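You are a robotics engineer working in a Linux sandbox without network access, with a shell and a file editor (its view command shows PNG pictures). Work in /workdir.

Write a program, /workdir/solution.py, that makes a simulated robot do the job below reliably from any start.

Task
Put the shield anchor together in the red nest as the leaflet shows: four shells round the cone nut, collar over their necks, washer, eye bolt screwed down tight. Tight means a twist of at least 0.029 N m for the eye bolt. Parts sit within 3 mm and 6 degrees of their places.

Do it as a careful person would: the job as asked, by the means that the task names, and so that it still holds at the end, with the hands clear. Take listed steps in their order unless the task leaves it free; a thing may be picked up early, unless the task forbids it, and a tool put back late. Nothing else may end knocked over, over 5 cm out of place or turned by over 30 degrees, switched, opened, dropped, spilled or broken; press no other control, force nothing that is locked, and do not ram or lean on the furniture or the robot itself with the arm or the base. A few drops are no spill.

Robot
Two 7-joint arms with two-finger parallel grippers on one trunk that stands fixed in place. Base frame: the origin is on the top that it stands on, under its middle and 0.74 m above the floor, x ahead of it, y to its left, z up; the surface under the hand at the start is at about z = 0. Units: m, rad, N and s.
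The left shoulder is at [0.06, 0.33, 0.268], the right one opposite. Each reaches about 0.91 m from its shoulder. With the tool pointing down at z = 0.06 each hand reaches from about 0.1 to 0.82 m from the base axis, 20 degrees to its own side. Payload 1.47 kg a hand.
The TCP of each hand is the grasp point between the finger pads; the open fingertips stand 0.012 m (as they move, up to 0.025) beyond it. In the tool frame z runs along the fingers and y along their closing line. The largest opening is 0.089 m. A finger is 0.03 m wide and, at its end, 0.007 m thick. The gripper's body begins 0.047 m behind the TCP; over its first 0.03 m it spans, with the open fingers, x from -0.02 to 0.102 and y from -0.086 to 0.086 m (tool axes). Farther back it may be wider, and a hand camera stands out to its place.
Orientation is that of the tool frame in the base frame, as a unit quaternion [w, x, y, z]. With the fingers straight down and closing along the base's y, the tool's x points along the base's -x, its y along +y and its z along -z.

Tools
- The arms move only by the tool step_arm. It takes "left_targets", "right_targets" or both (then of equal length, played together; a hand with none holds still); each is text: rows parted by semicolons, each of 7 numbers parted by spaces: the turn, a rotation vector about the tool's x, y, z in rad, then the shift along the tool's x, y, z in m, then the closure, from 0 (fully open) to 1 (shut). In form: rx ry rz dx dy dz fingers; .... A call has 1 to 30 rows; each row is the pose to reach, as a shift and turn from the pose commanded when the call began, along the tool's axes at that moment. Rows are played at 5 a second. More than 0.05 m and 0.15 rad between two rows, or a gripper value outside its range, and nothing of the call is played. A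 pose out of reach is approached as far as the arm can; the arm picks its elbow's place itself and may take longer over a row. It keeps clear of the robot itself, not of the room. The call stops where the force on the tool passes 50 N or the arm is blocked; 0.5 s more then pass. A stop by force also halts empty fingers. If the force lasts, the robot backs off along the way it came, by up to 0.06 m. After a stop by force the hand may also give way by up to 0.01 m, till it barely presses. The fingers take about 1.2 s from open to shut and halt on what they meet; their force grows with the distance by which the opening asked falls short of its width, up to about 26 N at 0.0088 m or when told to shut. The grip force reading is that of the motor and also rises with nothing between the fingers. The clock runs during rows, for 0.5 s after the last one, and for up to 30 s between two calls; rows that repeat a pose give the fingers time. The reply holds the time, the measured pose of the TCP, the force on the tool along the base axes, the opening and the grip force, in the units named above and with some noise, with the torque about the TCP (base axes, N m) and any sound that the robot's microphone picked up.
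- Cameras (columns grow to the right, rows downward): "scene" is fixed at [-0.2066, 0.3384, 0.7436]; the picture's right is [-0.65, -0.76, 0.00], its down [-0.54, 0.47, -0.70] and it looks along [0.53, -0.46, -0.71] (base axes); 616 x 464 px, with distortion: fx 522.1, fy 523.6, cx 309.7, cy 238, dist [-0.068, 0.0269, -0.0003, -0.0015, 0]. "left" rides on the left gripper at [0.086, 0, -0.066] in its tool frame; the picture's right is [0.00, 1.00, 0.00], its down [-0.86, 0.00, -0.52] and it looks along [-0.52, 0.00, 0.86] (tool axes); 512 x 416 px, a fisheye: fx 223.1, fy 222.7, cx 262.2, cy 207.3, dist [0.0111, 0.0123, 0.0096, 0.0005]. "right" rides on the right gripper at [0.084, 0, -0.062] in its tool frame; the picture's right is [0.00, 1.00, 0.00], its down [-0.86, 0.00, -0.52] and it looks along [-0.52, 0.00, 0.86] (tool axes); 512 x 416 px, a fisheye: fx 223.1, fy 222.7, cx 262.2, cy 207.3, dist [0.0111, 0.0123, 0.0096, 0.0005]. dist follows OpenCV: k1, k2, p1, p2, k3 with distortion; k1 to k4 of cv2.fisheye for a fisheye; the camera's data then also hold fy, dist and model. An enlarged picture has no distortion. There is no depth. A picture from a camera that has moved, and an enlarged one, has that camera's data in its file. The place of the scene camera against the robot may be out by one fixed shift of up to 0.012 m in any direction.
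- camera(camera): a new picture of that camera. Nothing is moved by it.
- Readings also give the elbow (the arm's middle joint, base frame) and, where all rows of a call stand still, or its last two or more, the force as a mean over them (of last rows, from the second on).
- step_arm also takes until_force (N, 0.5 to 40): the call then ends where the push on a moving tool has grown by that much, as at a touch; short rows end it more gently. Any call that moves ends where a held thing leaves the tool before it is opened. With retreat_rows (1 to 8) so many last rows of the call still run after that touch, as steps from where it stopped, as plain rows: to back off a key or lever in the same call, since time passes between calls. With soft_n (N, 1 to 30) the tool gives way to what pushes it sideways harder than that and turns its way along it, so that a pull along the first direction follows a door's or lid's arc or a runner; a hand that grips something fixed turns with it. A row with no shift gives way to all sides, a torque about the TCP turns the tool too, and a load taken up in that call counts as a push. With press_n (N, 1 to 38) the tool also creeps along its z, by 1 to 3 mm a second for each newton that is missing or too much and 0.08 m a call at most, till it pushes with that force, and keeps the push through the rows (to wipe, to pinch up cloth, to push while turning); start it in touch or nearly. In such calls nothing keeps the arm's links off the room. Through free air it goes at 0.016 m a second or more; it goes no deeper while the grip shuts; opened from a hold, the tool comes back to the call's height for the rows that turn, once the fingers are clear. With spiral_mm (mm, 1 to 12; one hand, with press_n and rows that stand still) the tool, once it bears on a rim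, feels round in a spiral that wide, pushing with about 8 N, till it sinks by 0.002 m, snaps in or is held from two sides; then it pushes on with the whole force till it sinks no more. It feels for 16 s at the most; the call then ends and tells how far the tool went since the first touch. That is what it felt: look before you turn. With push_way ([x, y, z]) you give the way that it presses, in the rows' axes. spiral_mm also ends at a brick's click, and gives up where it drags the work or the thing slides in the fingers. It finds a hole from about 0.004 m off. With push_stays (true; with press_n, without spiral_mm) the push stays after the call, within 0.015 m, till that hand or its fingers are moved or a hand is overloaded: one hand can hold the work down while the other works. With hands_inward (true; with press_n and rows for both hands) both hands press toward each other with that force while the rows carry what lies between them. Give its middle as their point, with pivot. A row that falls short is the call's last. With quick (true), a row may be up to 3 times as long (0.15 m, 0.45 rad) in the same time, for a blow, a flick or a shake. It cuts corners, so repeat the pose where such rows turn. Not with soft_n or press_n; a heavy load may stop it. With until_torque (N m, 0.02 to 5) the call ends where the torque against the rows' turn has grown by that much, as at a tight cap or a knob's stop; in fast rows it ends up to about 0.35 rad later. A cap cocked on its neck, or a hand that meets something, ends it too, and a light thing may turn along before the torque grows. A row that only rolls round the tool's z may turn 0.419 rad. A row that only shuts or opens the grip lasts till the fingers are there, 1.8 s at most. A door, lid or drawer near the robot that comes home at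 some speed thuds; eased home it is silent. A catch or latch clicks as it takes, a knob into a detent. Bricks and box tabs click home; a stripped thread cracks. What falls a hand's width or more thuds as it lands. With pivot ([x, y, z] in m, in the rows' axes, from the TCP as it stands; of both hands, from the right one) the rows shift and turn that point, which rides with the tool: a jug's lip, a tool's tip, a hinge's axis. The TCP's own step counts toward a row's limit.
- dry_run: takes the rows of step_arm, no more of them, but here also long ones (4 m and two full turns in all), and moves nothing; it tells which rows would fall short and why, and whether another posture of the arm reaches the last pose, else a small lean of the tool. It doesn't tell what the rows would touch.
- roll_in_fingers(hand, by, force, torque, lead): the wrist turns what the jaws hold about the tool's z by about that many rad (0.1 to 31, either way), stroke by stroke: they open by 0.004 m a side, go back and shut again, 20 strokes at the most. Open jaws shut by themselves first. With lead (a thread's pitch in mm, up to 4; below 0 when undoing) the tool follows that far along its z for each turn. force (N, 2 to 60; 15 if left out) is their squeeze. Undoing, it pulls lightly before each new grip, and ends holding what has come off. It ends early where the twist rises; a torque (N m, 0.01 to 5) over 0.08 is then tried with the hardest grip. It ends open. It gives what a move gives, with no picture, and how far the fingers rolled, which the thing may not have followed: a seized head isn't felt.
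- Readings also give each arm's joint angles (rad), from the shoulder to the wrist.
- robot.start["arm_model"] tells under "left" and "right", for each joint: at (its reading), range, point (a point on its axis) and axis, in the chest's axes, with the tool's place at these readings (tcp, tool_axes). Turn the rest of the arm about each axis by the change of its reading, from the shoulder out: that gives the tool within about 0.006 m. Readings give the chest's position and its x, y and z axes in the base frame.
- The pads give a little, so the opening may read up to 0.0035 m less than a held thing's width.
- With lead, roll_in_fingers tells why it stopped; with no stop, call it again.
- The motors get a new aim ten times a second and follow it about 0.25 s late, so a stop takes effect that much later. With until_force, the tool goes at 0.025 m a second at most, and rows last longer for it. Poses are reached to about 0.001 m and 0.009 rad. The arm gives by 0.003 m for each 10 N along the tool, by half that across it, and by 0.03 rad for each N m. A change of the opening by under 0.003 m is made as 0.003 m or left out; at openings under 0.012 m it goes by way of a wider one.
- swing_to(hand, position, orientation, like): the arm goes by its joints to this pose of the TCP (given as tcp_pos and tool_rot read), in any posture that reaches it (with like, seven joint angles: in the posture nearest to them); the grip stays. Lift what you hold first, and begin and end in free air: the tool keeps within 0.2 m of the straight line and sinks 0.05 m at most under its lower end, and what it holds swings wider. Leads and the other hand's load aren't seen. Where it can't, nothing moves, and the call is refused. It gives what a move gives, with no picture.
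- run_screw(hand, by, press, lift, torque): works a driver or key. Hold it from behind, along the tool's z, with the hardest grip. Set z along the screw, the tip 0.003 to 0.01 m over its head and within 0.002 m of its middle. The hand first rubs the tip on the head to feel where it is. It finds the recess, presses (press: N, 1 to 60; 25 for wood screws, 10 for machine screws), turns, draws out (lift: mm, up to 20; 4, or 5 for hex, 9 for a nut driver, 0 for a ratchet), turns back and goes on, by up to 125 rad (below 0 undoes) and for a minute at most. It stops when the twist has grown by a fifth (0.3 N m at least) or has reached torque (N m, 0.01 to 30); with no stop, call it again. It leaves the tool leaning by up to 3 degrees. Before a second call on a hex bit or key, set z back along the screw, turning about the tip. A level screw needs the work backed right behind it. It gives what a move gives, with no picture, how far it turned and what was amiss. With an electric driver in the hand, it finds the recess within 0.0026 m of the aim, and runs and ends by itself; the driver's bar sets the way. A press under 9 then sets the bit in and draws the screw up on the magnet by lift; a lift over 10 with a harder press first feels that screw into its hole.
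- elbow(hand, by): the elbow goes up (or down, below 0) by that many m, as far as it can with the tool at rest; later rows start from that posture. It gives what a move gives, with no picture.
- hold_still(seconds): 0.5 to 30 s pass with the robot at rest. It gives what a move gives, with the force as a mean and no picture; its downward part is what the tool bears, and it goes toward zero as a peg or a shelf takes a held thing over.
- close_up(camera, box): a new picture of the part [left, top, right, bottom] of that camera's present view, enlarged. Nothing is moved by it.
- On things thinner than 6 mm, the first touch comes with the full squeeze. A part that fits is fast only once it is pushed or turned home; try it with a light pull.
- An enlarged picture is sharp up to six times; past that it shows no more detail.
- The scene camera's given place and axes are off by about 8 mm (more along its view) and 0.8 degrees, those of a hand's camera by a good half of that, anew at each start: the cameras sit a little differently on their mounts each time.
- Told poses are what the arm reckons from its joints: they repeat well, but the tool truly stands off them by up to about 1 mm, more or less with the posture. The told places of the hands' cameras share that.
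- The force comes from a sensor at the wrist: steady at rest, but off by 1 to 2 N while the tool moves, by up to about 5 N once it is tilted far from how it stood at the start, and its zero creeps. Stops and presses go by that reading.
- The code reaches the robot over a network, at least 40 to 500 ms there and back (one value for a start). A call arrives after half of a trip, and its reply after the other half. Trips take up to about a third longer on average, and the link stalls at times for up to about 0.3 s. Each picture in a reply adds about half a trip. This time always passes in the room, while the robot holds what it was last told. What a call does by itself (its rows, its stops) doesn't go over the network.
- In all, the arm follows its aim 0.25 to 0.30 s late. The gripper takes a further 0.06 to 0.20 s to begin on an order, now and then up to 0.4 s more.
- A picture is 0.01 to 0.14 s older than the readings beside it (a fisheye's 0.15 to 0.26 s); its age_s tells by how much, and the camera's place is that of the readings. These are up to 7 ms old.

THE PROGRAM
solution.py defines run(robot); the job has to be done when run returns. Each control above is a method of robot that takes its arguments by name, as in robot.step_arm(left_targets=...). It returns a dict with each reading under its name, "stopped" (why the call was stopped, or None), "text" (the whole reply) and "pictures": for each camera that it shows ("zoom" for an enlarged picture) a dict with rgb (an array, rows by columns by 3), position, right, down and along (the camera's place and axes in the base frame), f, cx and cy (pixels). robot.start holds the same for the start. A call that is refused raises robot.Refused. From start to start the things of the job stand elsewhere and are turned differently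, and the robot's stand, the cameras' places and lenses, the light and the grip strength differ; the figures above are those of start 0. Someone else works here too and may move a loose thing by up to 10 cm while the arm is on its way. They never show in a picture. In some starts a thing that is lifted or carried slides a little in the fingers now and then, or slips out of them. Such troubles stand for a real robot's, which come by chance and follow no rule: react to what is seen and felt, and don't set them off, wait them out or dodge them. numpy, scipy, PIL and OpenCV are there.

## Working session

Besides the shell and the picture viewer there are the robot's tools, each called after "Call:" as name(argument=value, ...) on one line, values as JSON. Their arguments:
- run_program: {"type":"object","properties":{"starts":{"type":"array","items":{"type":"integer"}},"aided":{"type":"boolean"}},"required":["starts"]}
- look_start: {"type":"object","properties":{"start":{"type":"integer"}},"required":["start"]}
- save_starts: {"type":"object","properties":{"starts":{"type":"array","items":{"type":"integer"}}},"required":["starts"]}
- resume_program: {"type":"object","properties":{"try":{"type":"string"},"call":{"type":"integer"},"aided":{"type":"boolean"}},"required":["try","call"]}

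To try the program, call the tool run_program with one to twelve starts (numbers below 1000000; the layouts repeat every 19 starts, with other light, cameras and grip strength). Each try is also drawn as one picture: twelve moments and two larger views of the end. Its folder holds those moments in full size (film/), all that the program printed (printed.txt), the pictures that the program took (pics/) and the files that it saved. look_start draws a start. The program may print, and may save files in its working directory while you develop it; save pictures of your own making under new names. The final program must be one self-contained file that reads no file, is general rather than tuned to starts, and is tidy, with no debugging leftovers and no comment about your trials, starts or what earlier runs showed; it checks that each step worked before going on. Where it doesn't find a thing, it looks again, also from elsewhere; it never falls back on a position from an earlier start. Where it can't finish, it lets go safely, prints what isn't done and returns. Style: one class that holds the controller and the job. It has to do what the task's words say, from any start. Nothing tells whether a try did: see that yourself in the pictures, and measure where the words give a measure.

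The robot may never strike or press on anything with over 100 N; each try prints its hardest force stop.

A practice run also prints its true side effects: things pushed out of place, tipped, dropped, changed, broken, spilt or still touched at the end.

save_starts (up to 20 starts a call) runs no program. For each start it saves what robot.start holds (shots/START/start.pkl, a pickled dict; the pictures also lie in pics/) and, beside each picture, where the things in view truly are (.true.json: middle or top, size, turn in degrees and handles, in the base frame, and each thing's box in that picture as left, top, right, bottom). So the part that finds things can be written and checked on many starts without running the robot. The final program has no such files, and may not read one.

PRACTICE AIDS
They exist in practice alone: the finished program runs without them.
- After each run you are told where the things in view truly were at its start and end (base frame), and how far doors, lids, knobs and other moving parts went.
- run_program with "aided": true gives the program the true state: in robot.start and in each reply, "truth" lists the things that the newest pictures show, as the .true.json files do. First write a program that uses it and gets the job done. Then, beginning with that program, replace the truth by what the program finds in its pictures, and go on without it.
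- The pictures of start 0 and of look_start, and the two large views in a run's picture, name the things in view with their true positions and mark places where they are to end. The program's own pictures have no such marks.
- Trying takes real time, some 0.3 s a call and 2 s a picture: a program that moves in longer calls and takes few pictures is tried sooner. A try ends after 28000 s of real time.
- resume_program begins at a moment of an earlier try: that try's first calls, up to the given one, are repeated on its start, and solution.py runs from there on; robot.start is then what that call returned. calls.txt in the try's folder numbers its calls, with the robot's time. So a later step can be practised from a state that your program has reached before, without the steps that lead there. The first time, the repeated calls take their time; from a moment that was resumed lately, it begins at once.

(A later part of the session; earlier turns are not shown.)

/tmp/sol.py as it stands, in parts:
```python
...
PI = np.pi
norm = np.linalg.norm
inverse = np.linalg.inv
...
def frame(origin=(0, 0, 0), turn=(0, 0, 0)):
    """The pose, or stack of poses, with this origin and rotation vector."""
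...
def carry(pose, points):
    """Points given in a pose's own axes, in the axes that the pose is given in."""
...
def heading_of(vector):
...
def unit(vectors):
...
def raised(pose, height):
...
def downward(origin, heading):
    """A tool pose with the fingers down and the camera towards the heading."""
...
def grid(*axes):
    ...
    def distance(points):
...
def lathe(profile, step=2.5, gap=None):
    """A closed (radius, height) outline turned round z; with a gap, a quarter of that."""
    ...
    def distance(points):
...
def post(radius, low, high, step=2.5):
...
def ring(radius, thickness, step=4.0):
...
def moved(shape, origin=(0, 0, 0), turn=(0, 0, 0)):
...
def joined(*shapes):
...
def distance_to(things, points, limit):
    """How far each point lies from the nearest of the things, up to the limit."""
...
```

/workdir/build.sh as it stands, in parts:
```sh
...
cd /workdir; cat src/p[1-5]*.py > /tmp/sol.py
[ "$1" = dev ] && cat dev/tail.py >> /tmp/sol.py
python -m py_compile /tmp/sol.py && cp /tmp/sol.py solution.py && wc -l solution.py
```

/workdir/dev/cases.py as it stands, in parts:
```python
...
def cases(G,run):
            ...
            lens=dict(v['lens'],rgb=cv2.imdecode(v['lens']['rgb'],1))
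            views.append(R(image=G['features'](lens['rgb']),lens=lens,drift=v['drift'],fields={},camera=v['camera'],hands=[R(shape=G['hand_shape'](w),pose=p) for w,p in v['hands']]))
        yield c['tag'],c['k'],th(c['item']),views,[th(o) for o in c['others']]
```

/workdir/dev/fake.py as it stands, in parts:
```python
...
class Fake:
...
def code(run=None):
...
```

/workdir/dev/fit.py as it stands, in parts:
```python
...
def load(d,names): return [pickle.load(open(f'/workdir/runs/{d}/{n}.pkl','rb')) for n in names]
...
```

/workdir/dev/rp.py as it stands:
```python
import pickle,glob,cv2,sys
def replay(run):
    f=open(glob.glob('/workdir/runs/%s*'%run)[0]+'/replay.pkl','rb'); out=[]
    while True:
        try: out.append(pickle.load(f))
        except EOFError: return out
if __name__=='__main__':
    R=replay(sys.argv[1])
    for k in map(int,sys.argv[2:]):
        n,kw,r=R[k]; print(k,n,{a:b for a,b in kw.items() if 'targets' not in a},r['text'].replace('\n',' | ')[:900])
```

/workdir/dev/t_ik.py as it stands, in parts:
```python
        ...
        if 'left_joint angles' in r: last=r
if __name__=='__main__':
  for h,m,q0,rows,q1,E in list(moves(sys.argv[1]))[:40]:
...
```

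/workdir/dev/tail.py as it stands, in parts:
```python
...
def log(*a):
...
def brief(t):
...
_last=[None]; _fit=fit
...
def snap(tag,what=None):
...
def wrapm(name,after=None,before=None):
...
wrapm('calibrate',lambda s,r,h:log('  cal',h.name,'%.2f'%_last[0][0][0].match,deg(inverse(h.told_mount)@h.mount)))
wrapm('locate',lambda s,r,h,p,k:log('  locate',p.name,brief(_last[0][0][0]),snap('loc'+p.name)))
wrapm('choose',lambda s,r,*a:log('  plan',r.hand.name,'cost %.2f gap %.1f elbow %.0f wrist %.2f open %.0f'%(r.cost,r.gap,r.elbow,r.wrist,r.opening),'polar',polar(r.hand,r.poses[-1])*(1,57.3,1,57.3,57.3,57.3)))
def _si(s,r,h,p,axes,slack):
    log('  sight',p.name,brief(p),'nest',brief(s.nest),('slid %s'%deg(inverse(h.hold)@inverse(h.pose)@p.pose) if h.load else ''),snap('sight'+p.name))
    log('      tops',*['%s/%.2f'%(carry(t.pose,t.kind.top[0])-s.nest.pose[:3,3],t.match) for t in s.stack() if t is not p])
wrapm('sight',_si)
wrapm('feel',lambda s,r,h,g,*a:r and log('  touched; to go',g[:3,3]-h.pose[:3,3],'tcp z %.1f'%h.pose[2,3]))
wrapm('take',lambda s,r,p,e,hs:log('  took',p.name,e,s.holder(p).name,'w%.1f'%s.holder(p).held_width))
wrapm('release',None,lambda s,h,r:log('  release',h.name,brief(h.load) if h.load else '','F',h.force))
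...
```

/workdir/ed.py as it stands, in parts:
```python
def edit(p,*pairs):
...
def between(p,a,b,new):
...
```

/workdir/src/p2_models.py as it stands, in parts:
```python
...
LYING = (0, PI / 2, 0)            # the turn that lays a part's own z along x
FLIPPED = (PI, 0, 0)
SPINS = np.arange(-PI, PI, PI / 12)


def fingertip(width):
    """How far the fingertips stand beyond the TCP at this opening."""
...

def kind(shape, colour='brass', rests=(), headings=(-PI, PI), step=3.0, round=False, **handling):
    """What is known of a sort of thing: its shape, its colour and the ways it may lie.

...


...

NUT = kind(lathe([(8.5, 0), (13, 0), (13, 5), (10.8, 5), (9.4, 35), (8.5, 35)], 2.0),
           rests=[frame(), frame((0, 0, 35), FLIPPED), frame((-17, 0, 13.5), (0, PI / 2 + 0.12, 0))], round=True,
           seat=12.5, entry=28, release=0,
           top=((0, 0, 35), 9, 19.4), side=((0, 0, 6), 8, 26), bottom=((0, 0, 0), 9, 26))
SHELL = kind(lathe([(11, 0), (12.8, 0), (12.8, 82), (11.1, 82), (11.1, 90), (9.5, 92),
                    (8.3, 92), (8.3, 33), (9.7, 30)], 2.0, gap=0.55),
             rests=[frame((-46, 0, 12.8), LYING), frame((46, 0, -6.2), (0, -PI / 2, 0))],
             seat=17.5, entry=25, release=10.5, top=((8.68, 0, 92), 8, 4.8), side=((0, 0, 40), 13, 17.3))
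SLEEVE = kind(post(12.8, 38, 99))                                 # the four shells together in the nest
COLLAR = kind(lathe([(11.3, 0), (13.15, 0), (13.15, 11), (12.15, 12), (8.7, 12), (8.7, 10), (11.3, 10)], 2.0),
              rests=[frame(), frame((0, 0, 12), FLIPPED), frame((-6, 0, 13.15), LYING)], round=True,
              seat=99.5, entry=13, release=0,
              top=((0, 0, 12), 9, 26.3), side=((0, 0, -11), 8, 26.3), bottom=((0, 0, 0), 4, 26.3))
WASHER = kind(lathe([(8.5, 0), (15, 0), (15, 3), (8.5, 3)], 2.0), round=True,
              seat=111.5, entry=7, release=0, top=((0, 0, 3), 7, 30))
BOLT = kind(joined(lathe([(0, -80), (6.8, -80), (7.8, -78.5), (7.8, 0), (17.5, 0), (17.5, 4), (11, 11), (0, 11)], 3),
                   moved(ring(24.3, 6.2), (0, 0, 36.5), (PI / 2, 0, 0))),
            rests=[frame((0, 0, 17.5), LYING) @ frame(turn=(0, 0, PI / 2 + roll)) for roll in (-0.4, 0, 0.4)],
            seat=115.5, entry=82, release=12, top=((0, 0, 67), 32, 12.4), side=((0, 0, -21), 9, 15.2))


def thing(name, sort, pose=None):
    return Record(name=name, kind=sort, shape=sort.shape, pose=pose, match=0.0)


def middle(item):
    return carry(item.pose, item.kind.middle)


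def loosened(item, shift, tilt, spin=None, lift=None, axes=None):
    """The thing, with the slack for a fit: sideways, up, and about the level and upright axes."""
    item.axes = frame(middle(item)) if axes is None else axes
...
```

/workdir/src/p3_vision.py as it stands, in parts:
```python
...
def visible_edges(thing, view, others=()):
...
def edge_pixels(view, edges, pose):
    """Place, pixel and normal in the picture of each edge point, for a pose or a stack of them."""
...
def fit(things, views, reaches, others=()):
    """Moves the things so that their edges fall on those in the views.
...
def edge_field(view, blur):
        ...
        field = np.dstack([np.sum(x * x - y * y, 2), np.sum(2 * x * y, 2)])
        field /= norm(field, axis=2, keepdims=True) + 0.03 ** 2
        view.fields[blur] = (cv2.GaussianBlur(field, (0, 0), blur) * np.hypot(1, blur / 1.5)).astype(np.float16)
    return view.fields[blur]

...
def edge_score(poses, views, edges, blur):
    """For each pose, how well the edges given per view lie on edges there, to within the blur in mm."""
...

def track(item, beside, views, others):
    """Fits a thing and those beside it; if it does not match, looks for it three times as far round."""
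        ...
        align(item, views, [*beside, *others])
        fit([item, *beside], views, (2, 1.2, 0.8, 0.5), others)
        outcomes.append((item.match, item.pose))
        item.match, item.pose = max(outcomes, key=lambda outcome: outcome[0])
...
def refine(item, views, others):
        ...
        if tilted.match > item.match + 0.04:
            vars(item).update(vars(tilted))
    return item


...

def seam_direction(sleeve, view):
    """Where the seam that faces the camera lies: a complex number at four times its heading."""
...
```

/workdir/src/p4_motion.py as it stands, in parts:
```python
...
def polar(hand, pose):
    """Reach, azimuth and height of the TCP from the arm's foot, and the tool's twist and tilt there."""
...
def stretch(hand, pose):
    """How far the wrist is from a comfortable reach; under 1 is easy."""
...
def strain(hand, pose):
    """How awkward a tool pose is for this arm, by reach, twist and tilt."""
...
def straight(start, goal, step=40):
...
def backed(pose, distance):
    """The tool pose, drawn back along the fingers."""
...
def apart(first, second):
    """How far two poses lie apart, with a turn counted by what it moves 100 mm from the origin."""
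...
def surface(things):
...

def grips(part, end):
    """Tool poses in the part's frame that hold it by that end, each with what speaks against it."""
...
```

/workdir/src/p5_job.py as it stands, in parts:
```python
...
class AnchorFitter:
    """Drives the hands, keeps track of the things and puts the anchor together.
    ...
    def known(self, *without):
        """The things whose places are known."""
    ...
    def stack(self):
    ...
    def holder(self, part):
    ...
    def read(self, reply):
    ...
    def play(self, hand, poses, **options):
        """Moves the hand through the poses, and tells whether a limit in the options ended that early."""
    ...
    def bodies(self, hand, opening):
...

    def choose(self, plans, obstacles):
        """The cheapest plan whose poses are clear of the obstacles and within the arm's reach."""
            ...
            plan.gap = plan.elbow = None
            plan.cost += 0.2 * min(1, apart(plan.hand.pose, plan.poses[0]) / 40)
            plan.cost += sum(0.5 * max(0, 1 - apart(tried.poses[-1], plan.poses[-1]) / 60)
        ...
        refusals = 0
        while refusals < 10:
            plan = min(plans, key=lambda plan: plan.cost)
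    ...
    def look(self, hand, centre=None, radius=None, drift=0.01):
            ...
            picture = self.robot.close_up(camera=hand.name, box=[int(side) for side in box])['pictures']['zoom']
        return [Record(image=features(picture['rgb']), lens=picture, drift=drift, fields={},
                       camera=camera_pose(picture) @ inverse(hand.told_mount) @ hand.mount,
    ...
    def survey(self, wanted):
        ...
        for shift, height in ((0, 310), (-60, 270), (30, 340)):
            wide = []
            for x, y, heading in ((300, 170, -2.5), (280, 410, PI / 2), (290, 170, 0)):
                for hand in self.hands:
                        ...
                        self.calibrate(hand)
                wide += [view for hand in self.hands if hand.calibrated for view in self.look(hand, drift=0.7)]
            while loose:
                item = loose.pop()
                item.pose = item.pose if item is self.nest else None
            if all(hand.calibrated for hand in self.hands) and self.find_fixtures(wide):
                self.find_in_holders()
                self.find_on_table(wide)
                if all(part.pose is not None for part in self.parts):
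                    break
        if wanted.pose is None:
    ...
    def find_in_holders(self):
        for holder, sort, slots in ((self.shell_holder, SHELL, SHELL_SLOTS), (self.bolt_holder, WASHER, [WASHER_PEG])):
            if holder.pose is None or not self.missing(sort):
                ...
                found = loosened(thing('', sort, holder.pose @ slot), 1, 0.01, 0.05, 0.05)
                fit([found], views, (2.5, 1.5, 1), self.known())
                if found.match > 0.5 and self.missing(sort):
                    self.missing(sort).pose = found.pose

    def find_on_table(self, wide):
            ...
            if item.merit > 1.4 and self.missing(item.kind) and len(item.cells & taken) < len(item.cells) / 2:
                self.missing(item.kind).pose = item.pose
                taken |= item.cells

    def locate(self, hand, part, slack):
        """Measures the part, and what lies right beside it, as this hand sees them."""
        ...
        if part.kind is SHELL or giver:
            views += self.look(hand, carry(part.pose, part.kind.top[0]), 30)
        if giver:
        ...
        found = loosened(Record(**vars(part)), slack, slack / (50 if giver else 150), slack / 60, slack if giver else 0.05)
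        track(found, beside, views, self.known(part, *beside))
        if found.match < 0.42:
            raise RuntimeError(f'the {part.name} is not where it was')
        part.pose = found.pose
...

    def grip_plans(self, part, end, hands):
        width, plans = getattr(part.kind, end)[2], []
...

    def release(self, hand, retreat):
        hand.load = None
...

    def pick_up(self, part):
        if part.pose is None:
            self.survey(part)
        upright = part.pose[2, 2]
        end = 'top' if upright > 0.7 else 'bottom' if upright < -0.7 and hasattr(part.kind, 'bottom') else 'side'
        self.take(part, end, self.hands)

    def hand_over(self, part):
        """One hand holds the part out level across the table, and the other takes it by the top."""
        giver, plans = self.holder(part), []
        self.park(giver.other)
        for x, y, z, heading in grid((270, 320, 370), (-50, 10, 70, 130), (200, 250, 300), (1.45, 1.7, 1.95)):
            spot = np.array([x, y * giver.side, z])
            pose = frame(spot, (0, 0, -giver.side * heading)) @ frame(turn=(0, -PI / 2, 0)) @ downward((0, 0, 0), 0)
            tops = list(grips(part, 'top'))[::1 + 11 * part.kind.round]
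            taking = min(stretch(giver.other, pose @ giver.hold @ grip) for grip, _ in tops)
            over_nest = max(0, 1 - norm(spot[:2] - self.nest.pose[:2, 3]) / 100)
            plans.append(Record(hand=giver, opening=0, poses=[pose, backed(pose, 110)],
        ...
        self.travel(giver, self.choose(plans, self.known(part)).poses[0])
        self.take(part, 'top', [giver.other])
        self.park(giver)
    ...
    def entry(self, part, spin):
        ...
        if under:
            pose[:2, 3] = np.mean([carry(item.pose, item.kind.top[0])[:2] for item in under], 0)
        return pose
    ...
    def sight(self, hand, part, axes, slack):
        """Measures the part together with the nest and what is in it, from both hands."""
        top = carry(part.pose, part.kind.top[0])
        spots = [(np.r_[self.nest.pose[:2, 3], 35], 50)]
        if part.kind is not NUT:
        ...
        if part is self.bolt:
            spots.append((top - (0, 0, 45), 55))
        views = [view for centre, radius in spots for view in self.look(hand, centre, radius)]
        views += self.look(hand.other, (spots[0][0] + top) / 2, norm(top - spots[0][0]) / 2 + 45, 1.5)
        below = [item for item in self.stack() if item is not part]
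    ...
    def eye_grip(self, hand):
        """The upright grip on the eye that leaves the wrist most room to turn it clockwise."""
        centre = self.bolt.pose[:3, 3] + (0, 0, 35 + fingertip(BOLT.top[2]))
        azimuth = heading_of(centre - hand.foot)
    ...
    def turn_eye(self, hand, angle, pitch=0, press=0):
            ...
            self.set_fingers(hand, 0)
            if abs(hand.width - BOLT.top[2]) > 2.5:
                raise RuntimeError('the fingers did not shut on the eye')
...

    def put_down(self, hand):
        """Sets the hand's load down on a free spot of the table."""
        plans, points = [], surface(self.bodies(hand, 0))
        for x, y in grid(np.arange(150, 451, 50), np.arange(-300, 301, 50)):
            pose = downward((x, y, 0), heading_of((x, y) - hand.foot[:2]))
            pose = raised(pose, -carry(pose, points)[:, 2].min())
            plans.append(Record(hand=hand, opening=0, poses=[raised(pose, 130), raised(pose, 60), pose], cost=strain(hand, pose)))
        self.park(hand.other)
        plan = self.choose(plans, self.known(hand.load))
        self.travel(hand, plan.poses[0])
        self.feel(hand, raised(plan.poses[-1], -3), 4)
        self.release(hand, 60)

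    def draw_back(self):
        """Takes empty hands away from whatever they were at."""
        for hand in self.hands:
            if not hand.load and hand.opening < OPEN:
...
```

```bash
cd /workdir && cp -r src src_025 && python - <<'EOF'
from ed import *
between('src/p2_models.py','def kind(','SHELL_SLOTS','''def kind(shape, colour='brass', rests=(), twins=(), headings=(-PI, PI), step=3.0, round=False, **handling):
    """What is known of a sort of thing: its shape, its colour, the ways it may lie, and the
    turns about its middle after which it looks much the same.

    A part also has its seat, the height at which it ends up in the nest; the heights over
    that at which it enters and is let go; and its grips.
    """
    points = np.random.default_rng(0).uniform(shape.low - 6, shape.high + 6, (40000, 3))
    depth, corners = shape.distance(points), shape.edges[:, :3]
    return Record(shape=shape, colour=colour, rests=rests or [frame()], twins=twins, headings=headings,
                  step=step, round=round, size=norm(np.ptp(corners, axis=0) + 14) / 2,
                  middle=(corners.min(0) + corners.max(0)) / 2, body=points[depth < 0][:48],
                  halo=points[(depth > 4) & (depth < 7)][:48], **handling)


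def grip(end, centre, bite, width, spins=SPINS, leans=(0,), shifts=(0,)):
    """A way to hold a part: by which end and where, how far the fingertips go past that and the
    width between them; and how it may be turned about the part's axis, leant and shifted up it."""
    return Record(end=end, centre=np.array(centre), bite=bite, width=width, ways=grid(spins, leans, shifts))


''')
between('src/p2_models.py','NUT = kind(','def thing(','''NUT = kind(lathe([(8.5, 0), (13, 0), (13, 5), (10.8, 5), (9.4, 35), (8.5, 35)], 2.0),
           rests=[frame(), frame((0, 0, 35), FLIPPED), frame((-17, 0, 13.5), (0, PI / 2 + 0.12, 0))],
           round=True, seat=12.5, entry=28, release=0,
           grips=[grip('top', (0, 0, 35), 9, 19.4, leans=LEANS), grip('bottom', (0, 0, 0), 9, 26),
                  grip('side', (0, 0, 6), 8, 26, leans=LEANS, shifts=(0, -10, 10))])
SHELL = kind(lathe([(11, 0), (12.8, 0), (12.8, 82), (11.1, 82), (11.1, 90), (9.5, 92),
                    (8.3, 92), (8.3, 33), (9.7, 30)], 2.0, gap=0.55),
             rests=[frame((-46, 0, 12.8), LYING), frame((46, 0, -6.2), (0, -PI / 2, 0))],
             twins=PI * np.eye(3), seat=17.5, entry=25, release=10.5,
             grips=[grip('top', (8.68, 0, 92), 8, 4.8, (PI / 2, -PI / 2)),
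                    grip('bottom', (10.5, 0, 0), 8, 4.6, (PI / 2, -PI / 2)),
                    *[grip('side', (9.4, 0, 40), 6, width, spin + np.add.outer((0, PI), (-0.3, -0.15, 0, 0.15, 0.3)).ravel(),
                           LEANS, (0, -16, -32, 20, 42)) for spin, width in ((0, 17.3), (PI / 2, 6.6))]])
SLEEVE = kind(post(12.8, 38, 99))                                 # the four shells together in the nest
COLLAR = kind(lathe([(11.3, 0), (13.15, 0), (13.15, 11), (12.15, 12), (8.7, 12), (8.7, 10), (11.3, 10)], 2.0),
              rests=[frame(), frame((0, 0, 12), FLIPPED), frame((-6, 0, 13.15), LYING)], twins=[FLIPPED],
              round=True, seat=99.5, entry=13, release=0,
              grips=[grip('top', (0, 0, 12), 9, 26.3, leans=LEANS), grip('bottom', (0, 0, 0), 4, 26.3),
                     grip('side', (0, 0, -11), 8, 26.3, shifts=(0, 8, 17, 26))])
WASHER = kind(lathe([(8.5, 0), (15, 0), (15, 3), (8.5, 3)], 2.0), round=True, seat=111.5, entry=7, release=0,
              grips=[grip('top', (0, 0, 3), 7, 30, leans=LEANS),
                     grip('side', (0, 0, -13), 6, 30, leans=LEANS, shifts=(6, 14, 22))])
BOLT = kind(joined(lathe([(0, -80), (6.8, -80), (7.8, -78.5), (7.8, 0), (17.5, 0), (17.5, 4), (11, 11), (0, 11)], 3),
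                   moved(ring(24.3, 6.2), (0, 0, 36.5), (PI / 2, 0, 0))),
            rests=[frame((0, 0, 17.5), LYING) @ frame(turn=(0, 0, PI / 2 + roll)) for roll in (-0.4, 0, 0.4)],
            seat=115.5, entry=82, release=12,
            grips=[grip('top', (0, 0, 67), 32, 12.4, (0, PI)),
                   grip('side', (0, 0, -21), 9, 15.2, leans=LEANS, shifts=(0, -12, -26, -42))])


''')
edit('src/p2_models.py','SPINS = np.arange(-PI, PI, PI / 12)\n','SPINS = np.arange(-PI, PI, PI / 12)\nLEANS = (0, -0.32, 0.32, -0.6, 0.6)\n',
'''def loosened(''','''def top(item):
    return carry(item.pose, item.kind.grips[0].centre)


def loosened(''')
between('src/p4_motion.py','def grips(',None,'''def grip_poses(part, hold):
    """Tool poses in the part's frame for that way to hold it, each with the end that it leaves
    the hand with ('any' if no hand could take the top from it) and what speaks against it."""
    facing = {'top': (0, 0, 0), 'side': PI * unit(np.array([1, 0, 1])), 'bottom': FLIPPED}[hold.end]
    for spin, lean, shift in hold.ways:
        room = 40 * max(lean, 0) * (part.kind is BOLT)            # for a finger that leans towards the eye
        site = frame(hold.centre + (0, 0, shift - room), (0, 0, spin)) @ frame(turn=facing)
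        tip = downward((0, 0, 7 * abs(np.sin(lean)) - hold.bite), 0) @ frame(turn=(0, lean, 0))
        pose = site @ tip @ frame((8 * np.sign(lean), 0, -fingertip(hold.width)))
        doubt = (1 + (lean < -0.5)) * lean ** 2 + abs(shift) / 20
        if hold.end == 'side':
            yield pose @ frame(turn=(0, 0, PI)), 'any', doubt + 2.5
        awkward = hold.end == 'side' and (shift > 0 or abs(lean) > 0.5)
        yield pose, 'any' if awkward else hold.end, doubt + 2.5 * awkward


def shortfall(goal, hold, obstacles):
    """By how much the fingers have to stop short of the goal, to stay off what the part lies on."""
    lifts = np.arange(0, hold.bite, 0.5)
    tips = grid((-15, 0, 15), np.outer((-1, 1), hold.width / 2 + np.array([0, 5, 11])).ravel(), [fingertip(hold.width)])
    points = carry(goal, tips - lifts[:, None, None] * (0, 0, 1))
    gaps = np.minimum(distance_to(obstacles, points, 1), points[..., 2]).min(1)
    return min(lifts[gaps > 0.3], default=hold.bite)
''')
between('src/p5_job.py','    def grip_plans(','    def release(','''    def grip_plans(self, part, hands):
        """Ways to take the part: from above if it lies somewhere, by its top if a hand holds it."""
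        plans, held, obstacles = [], self.holder(part), self.known(part)
        for hold in part.kind.grips[:1 if held else None]:
            for pose, end, doubt in grip_poses(part, hold):
                goal = part.pose @ pose
                if goal[2, 2] > -0.72 and not held:
                    continue
                short = shortfall(goal, hold, obstacles)
                if hold.bite - short < 1.5:
                    continue
                goal = backed(goal, short)
                hover = backed(goal, max(45, (145 - goal[2, 3]) / max(-goal[2, 2], 0.8)))
                poses = [hover, *straight(hover, backed(goal, 2), 16)]
                for hand in hands:
                    cost = strain(hand, goal) + doubt + 3 / (hold.bite - short) - 3 / hold.bite
                    if part.kind is SHELL and end == 'top':
                        cost += strain(hand, self.seat(part, part.facing) @ pose)
                    plans += [Record(hand=hand, end=end, grip=inverse(part.pose) @ goal, shallow=short > 0, poses=poses,
                                     width=hold.width, opening=max(12.5, hold.width + spare), cost=cost + extra)
                              for spare, extra in ((15, 0), (8, 0.6))]
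        return plans

    def take(self, part, hands):
        """Looks at the part from close by and shuts one of the hands on it."""
        giver, plan = self.holder(part), None
        self.park(*hands)
        for _ in range(4):
            earlier, obstacles = plan, self.known(part) + [giver] * bool(giver)
            plan = self.choose(self.grip_plans(part, hands), obstacles, 1 if earlier else 0.2)
            hand = plan.hand
            if earlier and earlier.hand is hand and apart(hand.pose, plan.poses[0]) < 25:
                break
            if not giver:
                self.park(hand.other)
            self.travel(hand, plan.poses[0], plan.opening)
            self.locate(hand, part, 3, part.kind.twins if part is self.collar and not earlier else ())
        self.set_fingers(hand, plan.opening)
        self.settle(hand, plan.poses[0])
        if self.feel(hand, backed(plan.poses[-1], 10), 5) or self.feel(hand, plan.poses[-1], 2.5):
            raise RuntimeError(f'the fingers met something on the way to the {part.name}')
        self.locate(hand, part, 1.5)
        goal = part.pose @ plan.grip
        goal[:3, :3] = plan.poses[-1][:3, :3]
        self.settle(hand, backed(goal, 2))
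        if self.feel(hand, backed(goal, -2 * plan.shallow), 1):
            self.settle(hand, backed(hand.pose, 0.2 + abs(fingertip(plan.width) - fingertip(plan.opening))))
        self.set_fingers(hand, 0)
        if abs(hand.width - plan.width) > 2.5:
            self.set_fingers(hand, plan.opening)
            raise RuntimeError(f'the fingers did not shut on the {part.name}')
        if giver:
            self.release(giver, 110)
        hand.load, hand.end, hand.held_width, hand.hold = part, plan.end, hand.width, inverse(plan.grip)
        part.seated = False
        if not giver:
            if self.feel(hand, backed(hand.pose, 35), 5, 15):
                hand.load = None
                raise RuntimeError(f'the {part.name} is caught on something')
            self.play(hand, straight(hand.pose, plan.poses[0], 25))

''')
between('src/p5_job.py','    def pick_up(','    def hand_over(','''    def pick_up(self, part):
        """Takes the part; if only an awkward grip can be had, lays it in the open and takes it anew."""
        for _ in range(3):
            if part.pose is None:
                self.survey(part)
            self.take(part, self.hands)
            if self.holder(part).end != 'any':
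                return
            self.put_down(self.holder(part))
            part.pose = None
        raise RuntimeError(f'the {part.name} gives no good grip')

''')
edit('src/p5_job.py',
'''            tops = list(grips(part, 'top'))[::1 + 11 * part.kind.round]
            taking = min(stretch(giver.other, pose @ giver.hold @ grip) for grip, _ in tops)
''','''            taking = min(stretch(giver.other, pose @ giver.hold @ each) for each in tops)
''',
'''        giver, plans = self.holder(part), []
''','''        giver, plans = self.holder(part), []
        tops = [pose for pose, _, _ in grip_poses(part, part.kind.grips[0])][::1 + 11 * part.kind.round]
''',
"self.take(part, 'top', [giver.other])","self.take(part, [giver.other])",
'''    def choose(self, plans, obstacles):''','''    def choose(self, plans, obstacles, moving=0.2):''',
'''plan.cost += 0.2 * min(1, apart''','''plan.cost += moving * min(1, apart''',
'''        while refusals < 10:''','''        while plans and refusals < 10:''',
"views += self.look(hand, carry(part.pose, part.kind.top[0]), 30)","views += self.look(hand, top(part), 30)",
"np.mean([carry(item.pose, item.kind.top[0])[:2] for item in under], 0)","np.mean([top(item)[:2] for item in under], 0)",
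'''        top = carry(part.pose, part.kind.top[0])
''','',
"spots.append((top - (0, 0, 45), 55))","spots.append((top(part) - (0, 0, 45), 55))",
"(spots[0][0] + top) / 2, norm(top - spots[0][0]) / 2 + 45, 1.5)","(spots[0][0] + top(part)) / 2, norm(top(part) - spots[0][0]) / 2 + 45, 1.5)",
"fingertip(BOLT.top[2])","fingertip(BOLT.grips[0].width)","abs(hand.width - BOLT.top[2])","abs(hand.width - BOLT.grips[0].width)",
"    def locate(self, hand, part, slack):","    def locate(self, hand, part, slack, twins=()):",
'''        track(found, beside, views, self.known(part, *beside))
        if found.match < 0.42:''','''        track(found, beside, views, self.known(part, *beside))
        try_twins(found, twins, views, self.known(part))
        if found.match < 0.48:''',
'''                fit([found], views, (2.5, 1.5, 1), self.known())
''','''                prove(found, fit([found], views, (2.5, 1.5, 1), self.known()), self.known())
''',
'''                    self.missing(sort).pose = found.pose
''','''                    adopt(self.missing(sort), found)
''',
'''                self.missing(item.kind).pose = item.pose
                taken |= item.cells
''','''                adopt(self.missing(item.kind), item)
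                taken |= item.cells

    def find_aloft(self, near):
        """Looks on and against the fixtures for parts that are missing, or lie at one and match badly."""
        for part in self.parts:
            if not part.seated and (part.pose is None or part.match < 0.7):
                for fixture, views in zip(self.fixtures[1:], near):
                    if fixture.pose is None or len(views) < 2:
                        continue
                    if part.pose is None or distance_to([fixture], surface([part]), 10).min() < 10:
                        found = search_aloft(part.kind, fixture, views, self.known(part))
                        if found.match > (0.55 if part.pose is None else part.match + 0.05):
                            adopt(part, found)
''',
'''            wide = []
            for x, y, heading in''','''            wide, near = [], [[], [], []]
            for x, y, heading in''',
'''                wide += [view for hand in self.hands if hand.calibrated for view in self.look(hand, drift=0.7)]
''','''                wide += [view for hand in self.hands if hand.calibrated for view in self.look(hand, drift=0.7)]
                for fixture, views in zip(self.fixtures[1:], near):
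                    if fixture.pose is not None:
                        views += self.close_ups(middle(fixture), fixture.kind.size + 35)
''',
'''                self.find_on_table(wide)
''','''                self.find_on_table(wide)
                self.find_aloft(near)
''')
between('src/p5_job.py','    def put_down(','    def draw_back(','''    def put_down(self, hand):
        """Sets the hand's load down on a free spot of the table, as low as it will go."""
        plans, points = [], surface(self.bodies(hand, 0))
        for x, y, twist, lean in grid(np.arange(150, 451, 50), np.arange(-300, 301, 50), (-PI / 2, PI / 2), LEANS):
            pose = downward((x, y, 0), heading_of((x, y) - hand.foot[:2]) + twist) @ frame(turn=(0, lean, 0))
            pose = raised(pose, -carry(pose, points)[:, 2].min())
            height = carry(pose @ hand.hold, hand.load.kind.middle)[2]
            plans.append(Record(hand=hand, opening=0, poses=[raised(pose, 130), raised(pose, 60), pose],
                                cost=strain(hand, pose) + height / 12))
        self.park(hand.other)
        plan = self.choose(plans, self.known(hand.load))
        self.travel(hand, plan.poses[0])
        self.feel(hand, raised(plan.poses[-1], -3), 4)
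        self.release(hand, 60)

''')
edit('src/p2_models.py','''def middle(item):''','''def adopt(item, found):
    item.pose, item.match = found.pose, found.match


def middle(item):''')
edit('src/p3_vision.py',
'''def track(item, beside, views, others):''','''def prove(item, views, others):
    """Lowers a match that rests on the grain of the pictures: true edges also run the model's way."""
    edges = [visible_edges(item, view, [*others, *view.hands]) for view in views]
    scores = [edge_score(item.pose[None], [view], [some], 0.15)[0] * len(some) for view, some in zip(views, edges)]
    item.match = min(item.match, 0.1 + sum(scores) / max(sum(map(len, edges)), 1))


def try_twins(item, turns, views, others):
    """Turns a thing about its middle, if it fits better so."""
    pose, centre = item.pose, item.kind.middle
    for turn in turns:
        twin = loosened(thing('', item.kind, pose @ frame(centre, turn) @ frame(-centre)), 1.5, 0.1)
        prove(twin, fit([twin], views, (2, 1.5, 1, 0.8), others), others)
        if twin.match > item.match + 0.03:
            adopt(item, twin)


def track(item, beside, views, others):''',
'''        fit([item, *beside], views, (2, 1.2, 0.8, 0.5), others)
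''','''        prove(item, fit([item, *beside], views, (2, 1.2, 0.8, 0.5), others), [*beside, *others])
''',
'''            vars(item).update(vars(tilted))
    return item
''','''            adopt(item, tilted)
        try_twins(item, item.kind.twins, views, others)
    return item
''',
'''def seam_direction(''','''def without_edges_of(things, view):
    """The view, blind to the edges of these things."""
    blind = np.zeros(view.image.shape[:2], np.uint8)
    for item in things:
        edges = visible_edges(item, view, [other for other in things if other is not item])
        if len(edges):
            points, pixels, normals = edge_pixels(view, edges, item.pose)
            scale = view.lens['f'] / norm(points.mean(0) - view.camera[:3, 3])
            along = 5 * scale * normals[:, ::-1] * (1, -1)
            strokes = np.round(np.stack([pixels - along, pixels + along], 1)).astype(np.int32)
            cv2.polylines(blind, strokes, False, 1, round(2 * scale + 1))
    return Record(**{**vars(view), 'fields': {}, 'blind': blind > 0})


def search_aloft(sort, fixture, views, others):
    """How such a part best lies on or against the fixture: random poses, let down onto what is
    there, are bred for the edges that nothing else explains."""
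    random, span = np.random.default_rng(0), fixture.kind.size + sort.size / 2
    views = [fit([loosened(Record(**vars(fixture)), 0.01, 1e-4)], [view], (4, 2.5, 1.5))[0] for view in views]
    views = [without_edges_of(others, view) for view in views]
    corner, steps, levels = middle(fixture)[:2] - 180, np.arange(0, 360, 3), np.arange(1, 125, 2)
    filled = [distance_to(others, grid([corner[0] + x], corner[1] + steps, levels), 0) < 0 for x in steps]
    heights = (np.reshape(filled, (len(steps), len(steps), -1)) * (levels + 1)).max(-1)
    skin = random.choice(sort.shape.surface, 60)

    def let_down(poses):
        points = carry(poses, skin)
        cell = np.clip(np.round((points[..., :2] - corner) / 3).astype(int), 0, len(steps) - 1)
        poses[:, 2, 3] += (heights[cell[..., 0], cell[..., 1]] - points[..., 2]).max(1)
        return poses

    count = 24000
    places = middle(fixture) + random.uniform(-span, span, (count, 3))
    tilts = random.normal(0, 0.5, (count, 3)) * (random.random((count, 1)) < 0.7)
    poses = frame(places, random.uniform(-PI, PI, (count, 1)) * (0, 0, 1)) @ frame(turn=tilts) @ random.choice(sort.rests, count)
    edges = [random.choice(sort.shape.edges, 40)] * len(views)
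    for blur, keep in ((3, 300), (2, 150), (1.3, 60), (0.9, 30), (0.6, 30)):
        poses = np.concatenate([let_down(some) for some in np.array_split(poses, 10)])
        parents = poses[np.argsort(-edge_score(poses, views, edges, blur))[:keep]]
        pivots = frame(np.repeat(carry(parents, sort.middle[None])[:, 0], 20, 0))
        change = frame(random.normal(0, blur, (len(pivots), 3)), random.normal(0, blur / sort.size, (len(pivots), 3)))
        poses = np.concatenate([parents, pivots @ change @ inverse(pivots) @ np.repeat(parents, 20, 0)])
    found = loosened(thing('', sort, parents[0]), 2, 3 / sort.size)
    track(found, [], views, others)
    try_twins(found, sort.twins, views, others)
    return found


def seam_direction(''',
'''        field /= norm(field, axis=2, keepdims=True) + 0.03 ** 2
''','''        field /= norm(field, axis=2, keepdims=True) + 0.03 ** 2
        field[view.blind] = 0
''')
edit('src/p5_job.py',"drift=drift, fields={},","drift=drift, fields={}, blind=False,")
edit('dev/cases.py',"fields={},","fields={},blind=False,")
edit('dev/tail.py',"wrapm('locate',lambda s,r,h,p,k:log('  locate',p.name,brief(_last[0][0][0]),snap('loc'+p.name)))",
"""_tr=[None]; _track=track
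def track(item,beside,views,others):
    _track(item,beside,views,others); _tr[0]=([item,*beside],_last[0][1] if views else [],others)
_sa=search_aloft
def search_aloft(sort,fixture,views,others):
    r=_sa(sort,fixture,views,others); n=[k for k,v in globals().items() if v is sort][0]
    log('   aloft',n,fixture.name,len(views),brief(r),snap('a'+n,([r],_last[0][1],others)) if r.match>.45 else ''); return r
wrapm('locate',lambda s,r,h,p,*k:log('  locate',p.name,brief(_tr[0][0][0]),snap('loc'+p.name,_tr[0])))""",
"carry(t.pose,t.kind.top[0])","top(t)",
"lambda s,r,p,e,hs:log('  took',p.name,e,","lambda s,r,p,hs:log('  took',p.name,s.holder(p).end,",
"'polar',polar(","getattr(r,'end',''),'polar',polar(")
EOF
cat > dev/t_twin.py <<'EOF'
from cases import *
G=code(); globals().update({k:v for k,v in G.items() if not k.startswith('__')})
for run in sys.argv[1:]:
  for tag,k,item,views,others in cases(G,run):
    if item.name=='COLLAR' and (tag=='track' or item.match>.44) or item.name=='SHELL' and item.match>.7 and abs(item.pose[2,2])<.5:
        out=[]; c=item.kind.middle
        for turn in [(0,0,0),*item.kind.twins]:
            t=loosened(thing('',item.kind,item.pose@frame(c,turn)@frame(-c)),1.5,.1); v=fit([t],views,(2,1.5,1,.8),others); m=t.match; prove(t,v,others); out.append('%.2f/%.2f'%(m,t.match))
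        print(run[4:],tag,k,item.name,'%.2f'%item.match,'z%+.1f'%item.pose[2,2],*out)
EOF
python dev/t_twin.py 025_start13 025_start9 > /tmp/p1.txt & python dev/t_twin.py 025_start3 > /tmp/p2.txt; wait; cat /tmp/p1.txt; grep -v "z+0.[0-3]\|z-0.[0-3]" /tmp/p2.txt | head -5; grep SHELL /tmp/p2.txt
```

```text
start13 search 34 COLLAR 0.46 z-0.9 0.45/0.45 0.54/0.54
start13 search 35 COLLAR 0.57 z+0.2 0.59/0.59 0.59/0.59
start13 search 210 COLLAR 0.45 z-0.9 0.45/0.45 0.55/0.55
start13 track 304 COLLAR 0.53 z-0.9 0.52/0.52 0.77/0.77
start13 track 312 COLLAR 0.67 z-0.9 0.64/0.64 0.86/0.86
start13 track 327 COLLAR 0.64 z+0.0 0.59/0.59 0.73/0.73
start13 track 333 COLLAR 0.61 z+0.0 0.57/0.57 0.68/0.68
start13 track 339 COLLAR 0.59 z+0.0 0.56/0.56 0.70/0.70
start13 track 345 COLLAR 0.63 z+0.0 0.59/0.59 0.70/0.70
start13 track 353 COLLAR 0.66 z+0.0 0.66/0.66 0.75/0.75
start13 track 370 COLLAR 0.75 z+1.0 0.74/0.74 0.81/0.81
start13 track 378 COLLAR 0.65 z+1.0 0.63/0.63 0.72/0.72
start13 track 386 COLLAR 0.72 z+1.0 0.65/0.65 0.71/0.71
start13 track 399 COLLAR 0.59 z+1.0 0.56/0.56 0.68/0.68
start13 track 407 COLLAR 0.66 z+1.0 0.68/0.68 0.68/0.68
start13 track 415 COLLAR 0.60 z+1.0 0.60/0.60 0.67/0.67
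start13 track 428 COLLAR 0.70 z+1.0 0.66/0.66 0.70/0.70
start13 track 436 COLLAR 0.66 z+1.0 0.66/0.66 0.59/0.59
start13 track 444 COLLAR 0.64 z+1.0 0.61/0.61 0.60/0.60
start13 search 481 COLLAR 0.57 z-1.0 0.56/0.56 0.42/0.42
start13 search 482 COLLAR 0.59 z+0.2 0.64/0.64 0.56/0.56
start13 track 488 COLLAR 0.73 z-1.0 0.60/0.60 0.43/0.43
start13 track 496 COLLAR 0.77 z-1.0 0.65/0.65 0.55/0.55
start13 track 511 COLLAR 0.83 z+0.0 0.79/0.79 0.52/0.52
start13 track 516 COLLAR 0.81 z+0.0 0.74/0.74 0.57/0.57
start13 track 521 COLLAR 0.74 z+0.0 0.76/0.76 0.47/0.47
start13 track 530 COLLAR 0.84 z+0.0 0.78/0.78 0.50/0.50
start13 track 547 COLLAR 0.84 z+1.0 0.77/0.77 0.42/0.42
start13 track 556 COLLAR 0.81 z+1.0 0.77/0.77 0.58/0.58
start9 search 34 COLLAR 0.49 z+0.3 0.51/0.51 0.47/0.46
start9 search 36 COLLAR 0.54 z+1.0 0.53/0.53 0.30/0.30
start9 track 244 COLLAR 0.82 z+1.0 0.76/0.76 0.53/0.53
start9 track 252 COLLAR 0.83 z+1.0 0.90/0.90 0.67/0.67
start9 track 266 COLLAR 0.88 z+1.0 0.82/0.82 0.59/0.59
start9 track 275 COLLAR 0.77 z+1.0 0.72/0.72 0.61/0.58
start3 search 34 COLLAR 0.78 z+1.0 0.80/0.80 0.58/0.58
start3 search 168 COLLAR 0.75 z+1.0 0.80/0.80 0.59/0.59
start3 search 307 COLLAR 0.77 z+1.0 0.80/0.80 0.59/0.59
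start3 search 359 COLLAR 0.78 z+1.0 0.81/0.81 0.59/0.59
start3 search 414 COLLAR 0.76 z+1.0 0.79/0.79 0.57/0.57
start3 search 166 SHELL 0.80 z+0.0 0.81/0.81 0.53/0.53 0.65/0.65 0.69/0.69
start3 track 260 SHELL 0.82 z-0.0 0.84/0.81 0.55/0.55 0.69/0.69 0.67/0.67
start3 track 269 SHELL 0.92 z-0.0 0.92/0.92 0.58/0.58 0.68/0.68 0.64/0.64
start3 search 305 SHELL 0.85 z+0.0 0.86/0.86 0.60/0.60 0.68/0.68 0.72/0.72
start3 track 315 SHELL 0.83 z-0.0 0.84/0.84 0.59/0.59 0.70/0.70 0.69/0.69
start3 track 324 SHELL 0.87 z+0.0 0.87/0.87 0.58/0.58 0.73/0.73 0.68/0.68
start3 search 449 SHELL 0.85 z+0.0 0.87/0.87 0.63/0.63 0.71/0.71 0.70/0.70
start3 track 459 SHELL 0.85 z-0.0 0.87/0.87 0.57/0.57 0.71/0.71 0.70/0.70
start3 track 468 SHELL 0.83 z-0.0 0.86/0.86 0.60/0.60 0.71/0.71 0.68/0.68
```

```bash
cd /workdir && cat > dev/t_grip.py <<'EOF'
from fake import *
G=code(); globals().update({k:v for k,v in G.items() if not k.startswith('__')})
def setup(run):
    R=replay(run); rob=Fake(R); a=AnchorFitter(rob); a.read(R[4][2])
    fs=sorted(glob.glob('/workdir/runs/%s/state*.pkl'%run),key=lambda f:int(f.split('state')[-1][:-4])); st=pickle.load(open(fs[1],'rb'))
    for t in a.fixtures+a.parts: t.pose=st[t.name]
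    a.nut.seated=True; a.reaches=lambda p:True; return a
def plan(a,p):
    t=time.time()
    try: P=a.grip_plans(p,a.hands); r=a.choose(P,a.known(p)); return '%s:%s %s c%.1f g%.1f e%.0f w%.2f o%.0f sh%d n%d %.1fs'%(p.name,r.hand.name[0],r.end,r.cost,r.gap,r.elbow,r.wrist,r.opening,r.shallow,len(P),time.time()-t),r
    except RuntimeError: return '%s: NONE %.1fs'%(p.name,time.time()-t),None
if __name__=='__main__':
  for run in sys.argv[1:]:
    a=setup(run); out=[]
    for p in a.parts[1:]:
        s,r=plan(a,p); out.append(s); p.pose=a.seat(p,getattr(p,'facing',0)); p.seated=True
    print(run,*[o for o in out if 'shell' not in o or 'c0.' not in o],sep=' | ',flush=True)
EOF
python dev/t_grip.py 025_start1 025_start9 025_start13 025_start14 025_start15 025_start16 025_start17 025_start3 025_start4 > /tmp/p1.txt & python dev/t_grip.py 023_start0 023_start6 023_start7 023_start8 023_start10 023_start11 023_start12 023_start18 022_start2 020_start5 > /tmp/p2.txt; wait; cat /tmp/p1.txt /tmp/p2.txt
```

```text
025_start1 | shell 1:l top c1.9 g30.0 e247 w1.29 o20 sh0 n8 0.1s | shell 3:l top c4.1 g24.4 e499 w1.22 o20 sh0 n8 0.1s | collar:l top c0.7 g30.0 e318 w0.53 o41 sh0 n480 0.5s | washer:l top c0.6 g8.4 e299 w0.74 o45 sh0 n480 1.0s | eye bolt:l side c0.3 g27.8 e315 w0.66 o30 sh0 n672 0.4s
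025_start9 | collar:r top c0.3 g28.9 e310 w0.46 o41 sh0 n480 0.6s | washer:l top c0.6 g8.4 e301 w0.69 o45 sh0 n480 1.1s | eye bolt:l side c1.1 g8.8 e293 w1.19 o30 sh0 n632 0.8s
025_start13 | shell 1:l top c2.5 g30.0 e266 w1.39 o20 sh0 n8 0.1s | shell 3:l top c4.7 g30.0 e504 w1.17 o20 sh0 n8 0.1s | collar:r bottom c0.7 g14.2 e319 w0.99 o41 sh0 n96 0.6s | washer:r top c1.3 g8.2 e345 w0.92 o45 sh0 n480 1.0s | eye bolt:r side c0.5 g15.8 e319 w0.67 o30 sh0 n696 0.6s
025_start14 | collar:l top c0.2 g30.0 e303 w0.50 o41 sh0 n480 0.7s | washer:l top c0.7 g8.3 e302 w0.74 o45 sh0 n480 1.1s | eye bolt:l side c0.5 g22.1 e473 w0.46 o30 sh0 n672 0.5s
025_start15 | shell 1:l top c1.3 g30.0 e241 w1.18 o20 sh0 n8 0.1s | collar:l top c0.3 g30.0 e301 w0.80 o41 sh0 n480 0.7s | washer:l top c0.7 g8.3 e302 w0.73 o45 sh0 n480 1.4s | eye bolt:l side c0.6 g12.0 e309 w0.71 o30 sh0 n560 0.6s
025_start16 | collar:r top c0.4 g14.2 e298 w0.74 o41 sh0 n480 0.5s | washer:r top c0.7 g8.3 e351 w0.50 o45 sh0 n480 1.0s | eye bolt:l side c0.7 g19.8 e336 w0.55 o30 sh0 n584 0.5s
025_start17 | collar:r top c1.0 g7.0 e306 w0.60 o41 sh0 n480 1.8s | washer:l top c0.6 g8.3 e303 w0.57 o45 sh0 n480 1.2s | eye bolt:r side c0.7 g15.1 e345 w0.54 o30 sh0 n672 0.7s
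025_start3 | collar:l top c0.2 g26.6 e326 w0.52 o41 sh0 n480 0.7s | washer:r top c0.9 g8.3 e398 w0.52 o45 sh0 n480 0.9s | eye bolt:r side c0.6 g29.6 e343 w0.50 o30 sh0 n672 0.5s
025_start4 | collar:l top c0.7 g15.6 e303 w1.00 o41 sh0 n480 1.4s | washer:l top c0.7 g8.4 e311 w0.74 o45 sh0 n480 1.0s | eye bolt:r side c0.7 g14.6 e428 w0.74 o30 sh0 n736 0.6s
023_start0 | collar: NONE 0.2s | washer:l top c0.7 g8.4 e288 w0.82 o45 sh0 n480 1.1s | eye bolt:l side c0.6 g30.0 e310 w1.04 o30 sh0 n672 0.5s
023_start6 | shell 1:l top c2.0 g30.0 e344 w1.12 o20 sh0 n8 0.1s | shell 3:r top c5.1 g15.6 e308 w0.91 o20 sh0 n8 0.2s | shell 4:r top c1.1 g29.2 e308 w0.83 o20 sh0 n8 0.1s | collar:l top c0.2 g30.0 e390 w0.48 o41 sh0 n480 0.7s | washer:r top c0.7 g8.4 e329 w0.47 o45 sh0 n480 1.1s | eye bolt:l side c0.2 g30.0 e356 w0.57 o30 sh0 n672 0.5s
023_start7 | shell 3:l top c1.0 g30.0 e224 w0.93 o20 sh0 n8 0.1s | collar:r top c0.4 g17.5 e344 w0.70 o41 sh0 n480 0.4s | washer:l top c0.6 g8.4 e309 w0.57 o45 sh0 n480 1.5s | eye bolt:l side c0.3 g30.0 e366 w0.46 o30 sh0 n768 0.6s
023_start8 | shell 1:l top c1.3 g30.0 e212 w0.87 o20 sh0 n8 0.1s | shell 3:r top c1.3 g30.0 e343 w1.14 o20 sh0 n8 0.1s | collar:r top c1.3 g11.0 e350 w0.54 o41 sh0 n480 5.8s | washer:l top c0.7 g8.3 e295 w0.80 o45 sh0 n480 0.9s | eye bolt:l side c0.7 g26.9 e318 w0.90 o30 sh0 n672 0.6s
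023_start10 | shell 3:l top c1.1 g30.0 e320 w1.22 o20 sh0 n8 0.1s | collar:l top c0.2 g28.5 e305 w0.58 o41 sh0 n480 0.5s | washer:l top c0.7 g8.4 e307 w0.73 o45 sh0 n480 0.8s | eye bolt:l side c0.7 g13.2 e319 w0.98 o30 sh0 n672 0.6s
023_start11 | collar:r top c0.3 g26.8 e414 w0.46 o41 sh0 n480 0.7s | washer:l top c0.7 g8.4 e337 w0.67 o45 sh0 n480 1.0s | eye bolt:r side c0.3 g30.0 e414 w0.75 o30 sh0 n672 0.6s
023_start12 | shell 1:r top c1.9 g30.0 e426 w0.98 o20 sh0 n8 0.1s | shell 3:r top c2.7 g30.0 e426 w0.88 o20 sh0 n8 0.1s | collar:l top c0.5 g26.3 e350 w0.90 o41 sh0 n480 1.2s | washer:r top c0.7 g8.4 e437 w0.46 o45 sh0 n480 1.0s | eye bolt:l side c0.7 g20.5 e339 w1.02 o30 sh0 n736 1.0s
023_start18 | shell 4:l top c1.2 g30.0 e339 w1.06 o20 sh0 n8 0.1s | collar:l top c0.4 g30.0 e313 w0.78 o41 sh0 n480 0.4s | washer:l top c1.0 g7.3 e353 w0.61 o45 sh0 n480 1.3s | eye bolt:l side c0.5 g27.9 e357 w0.63 o30 sh0 n664 0.5sTraceback (most recent call last):
  File "/workdir/dev/t_grip.py", line 14, in <module>
    a=setup(run); out=[]
  File "/workdir/dev/t_grip.py", line 4, in setup
    R=replay(run); rob=Fake(R); a=AnchorFitter(rob); a.read(R[4][2])
                                  ~~~~~~~~~~~~^^^^^
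  File "sol", line 851, in __init__
KeyError: 'left'
```

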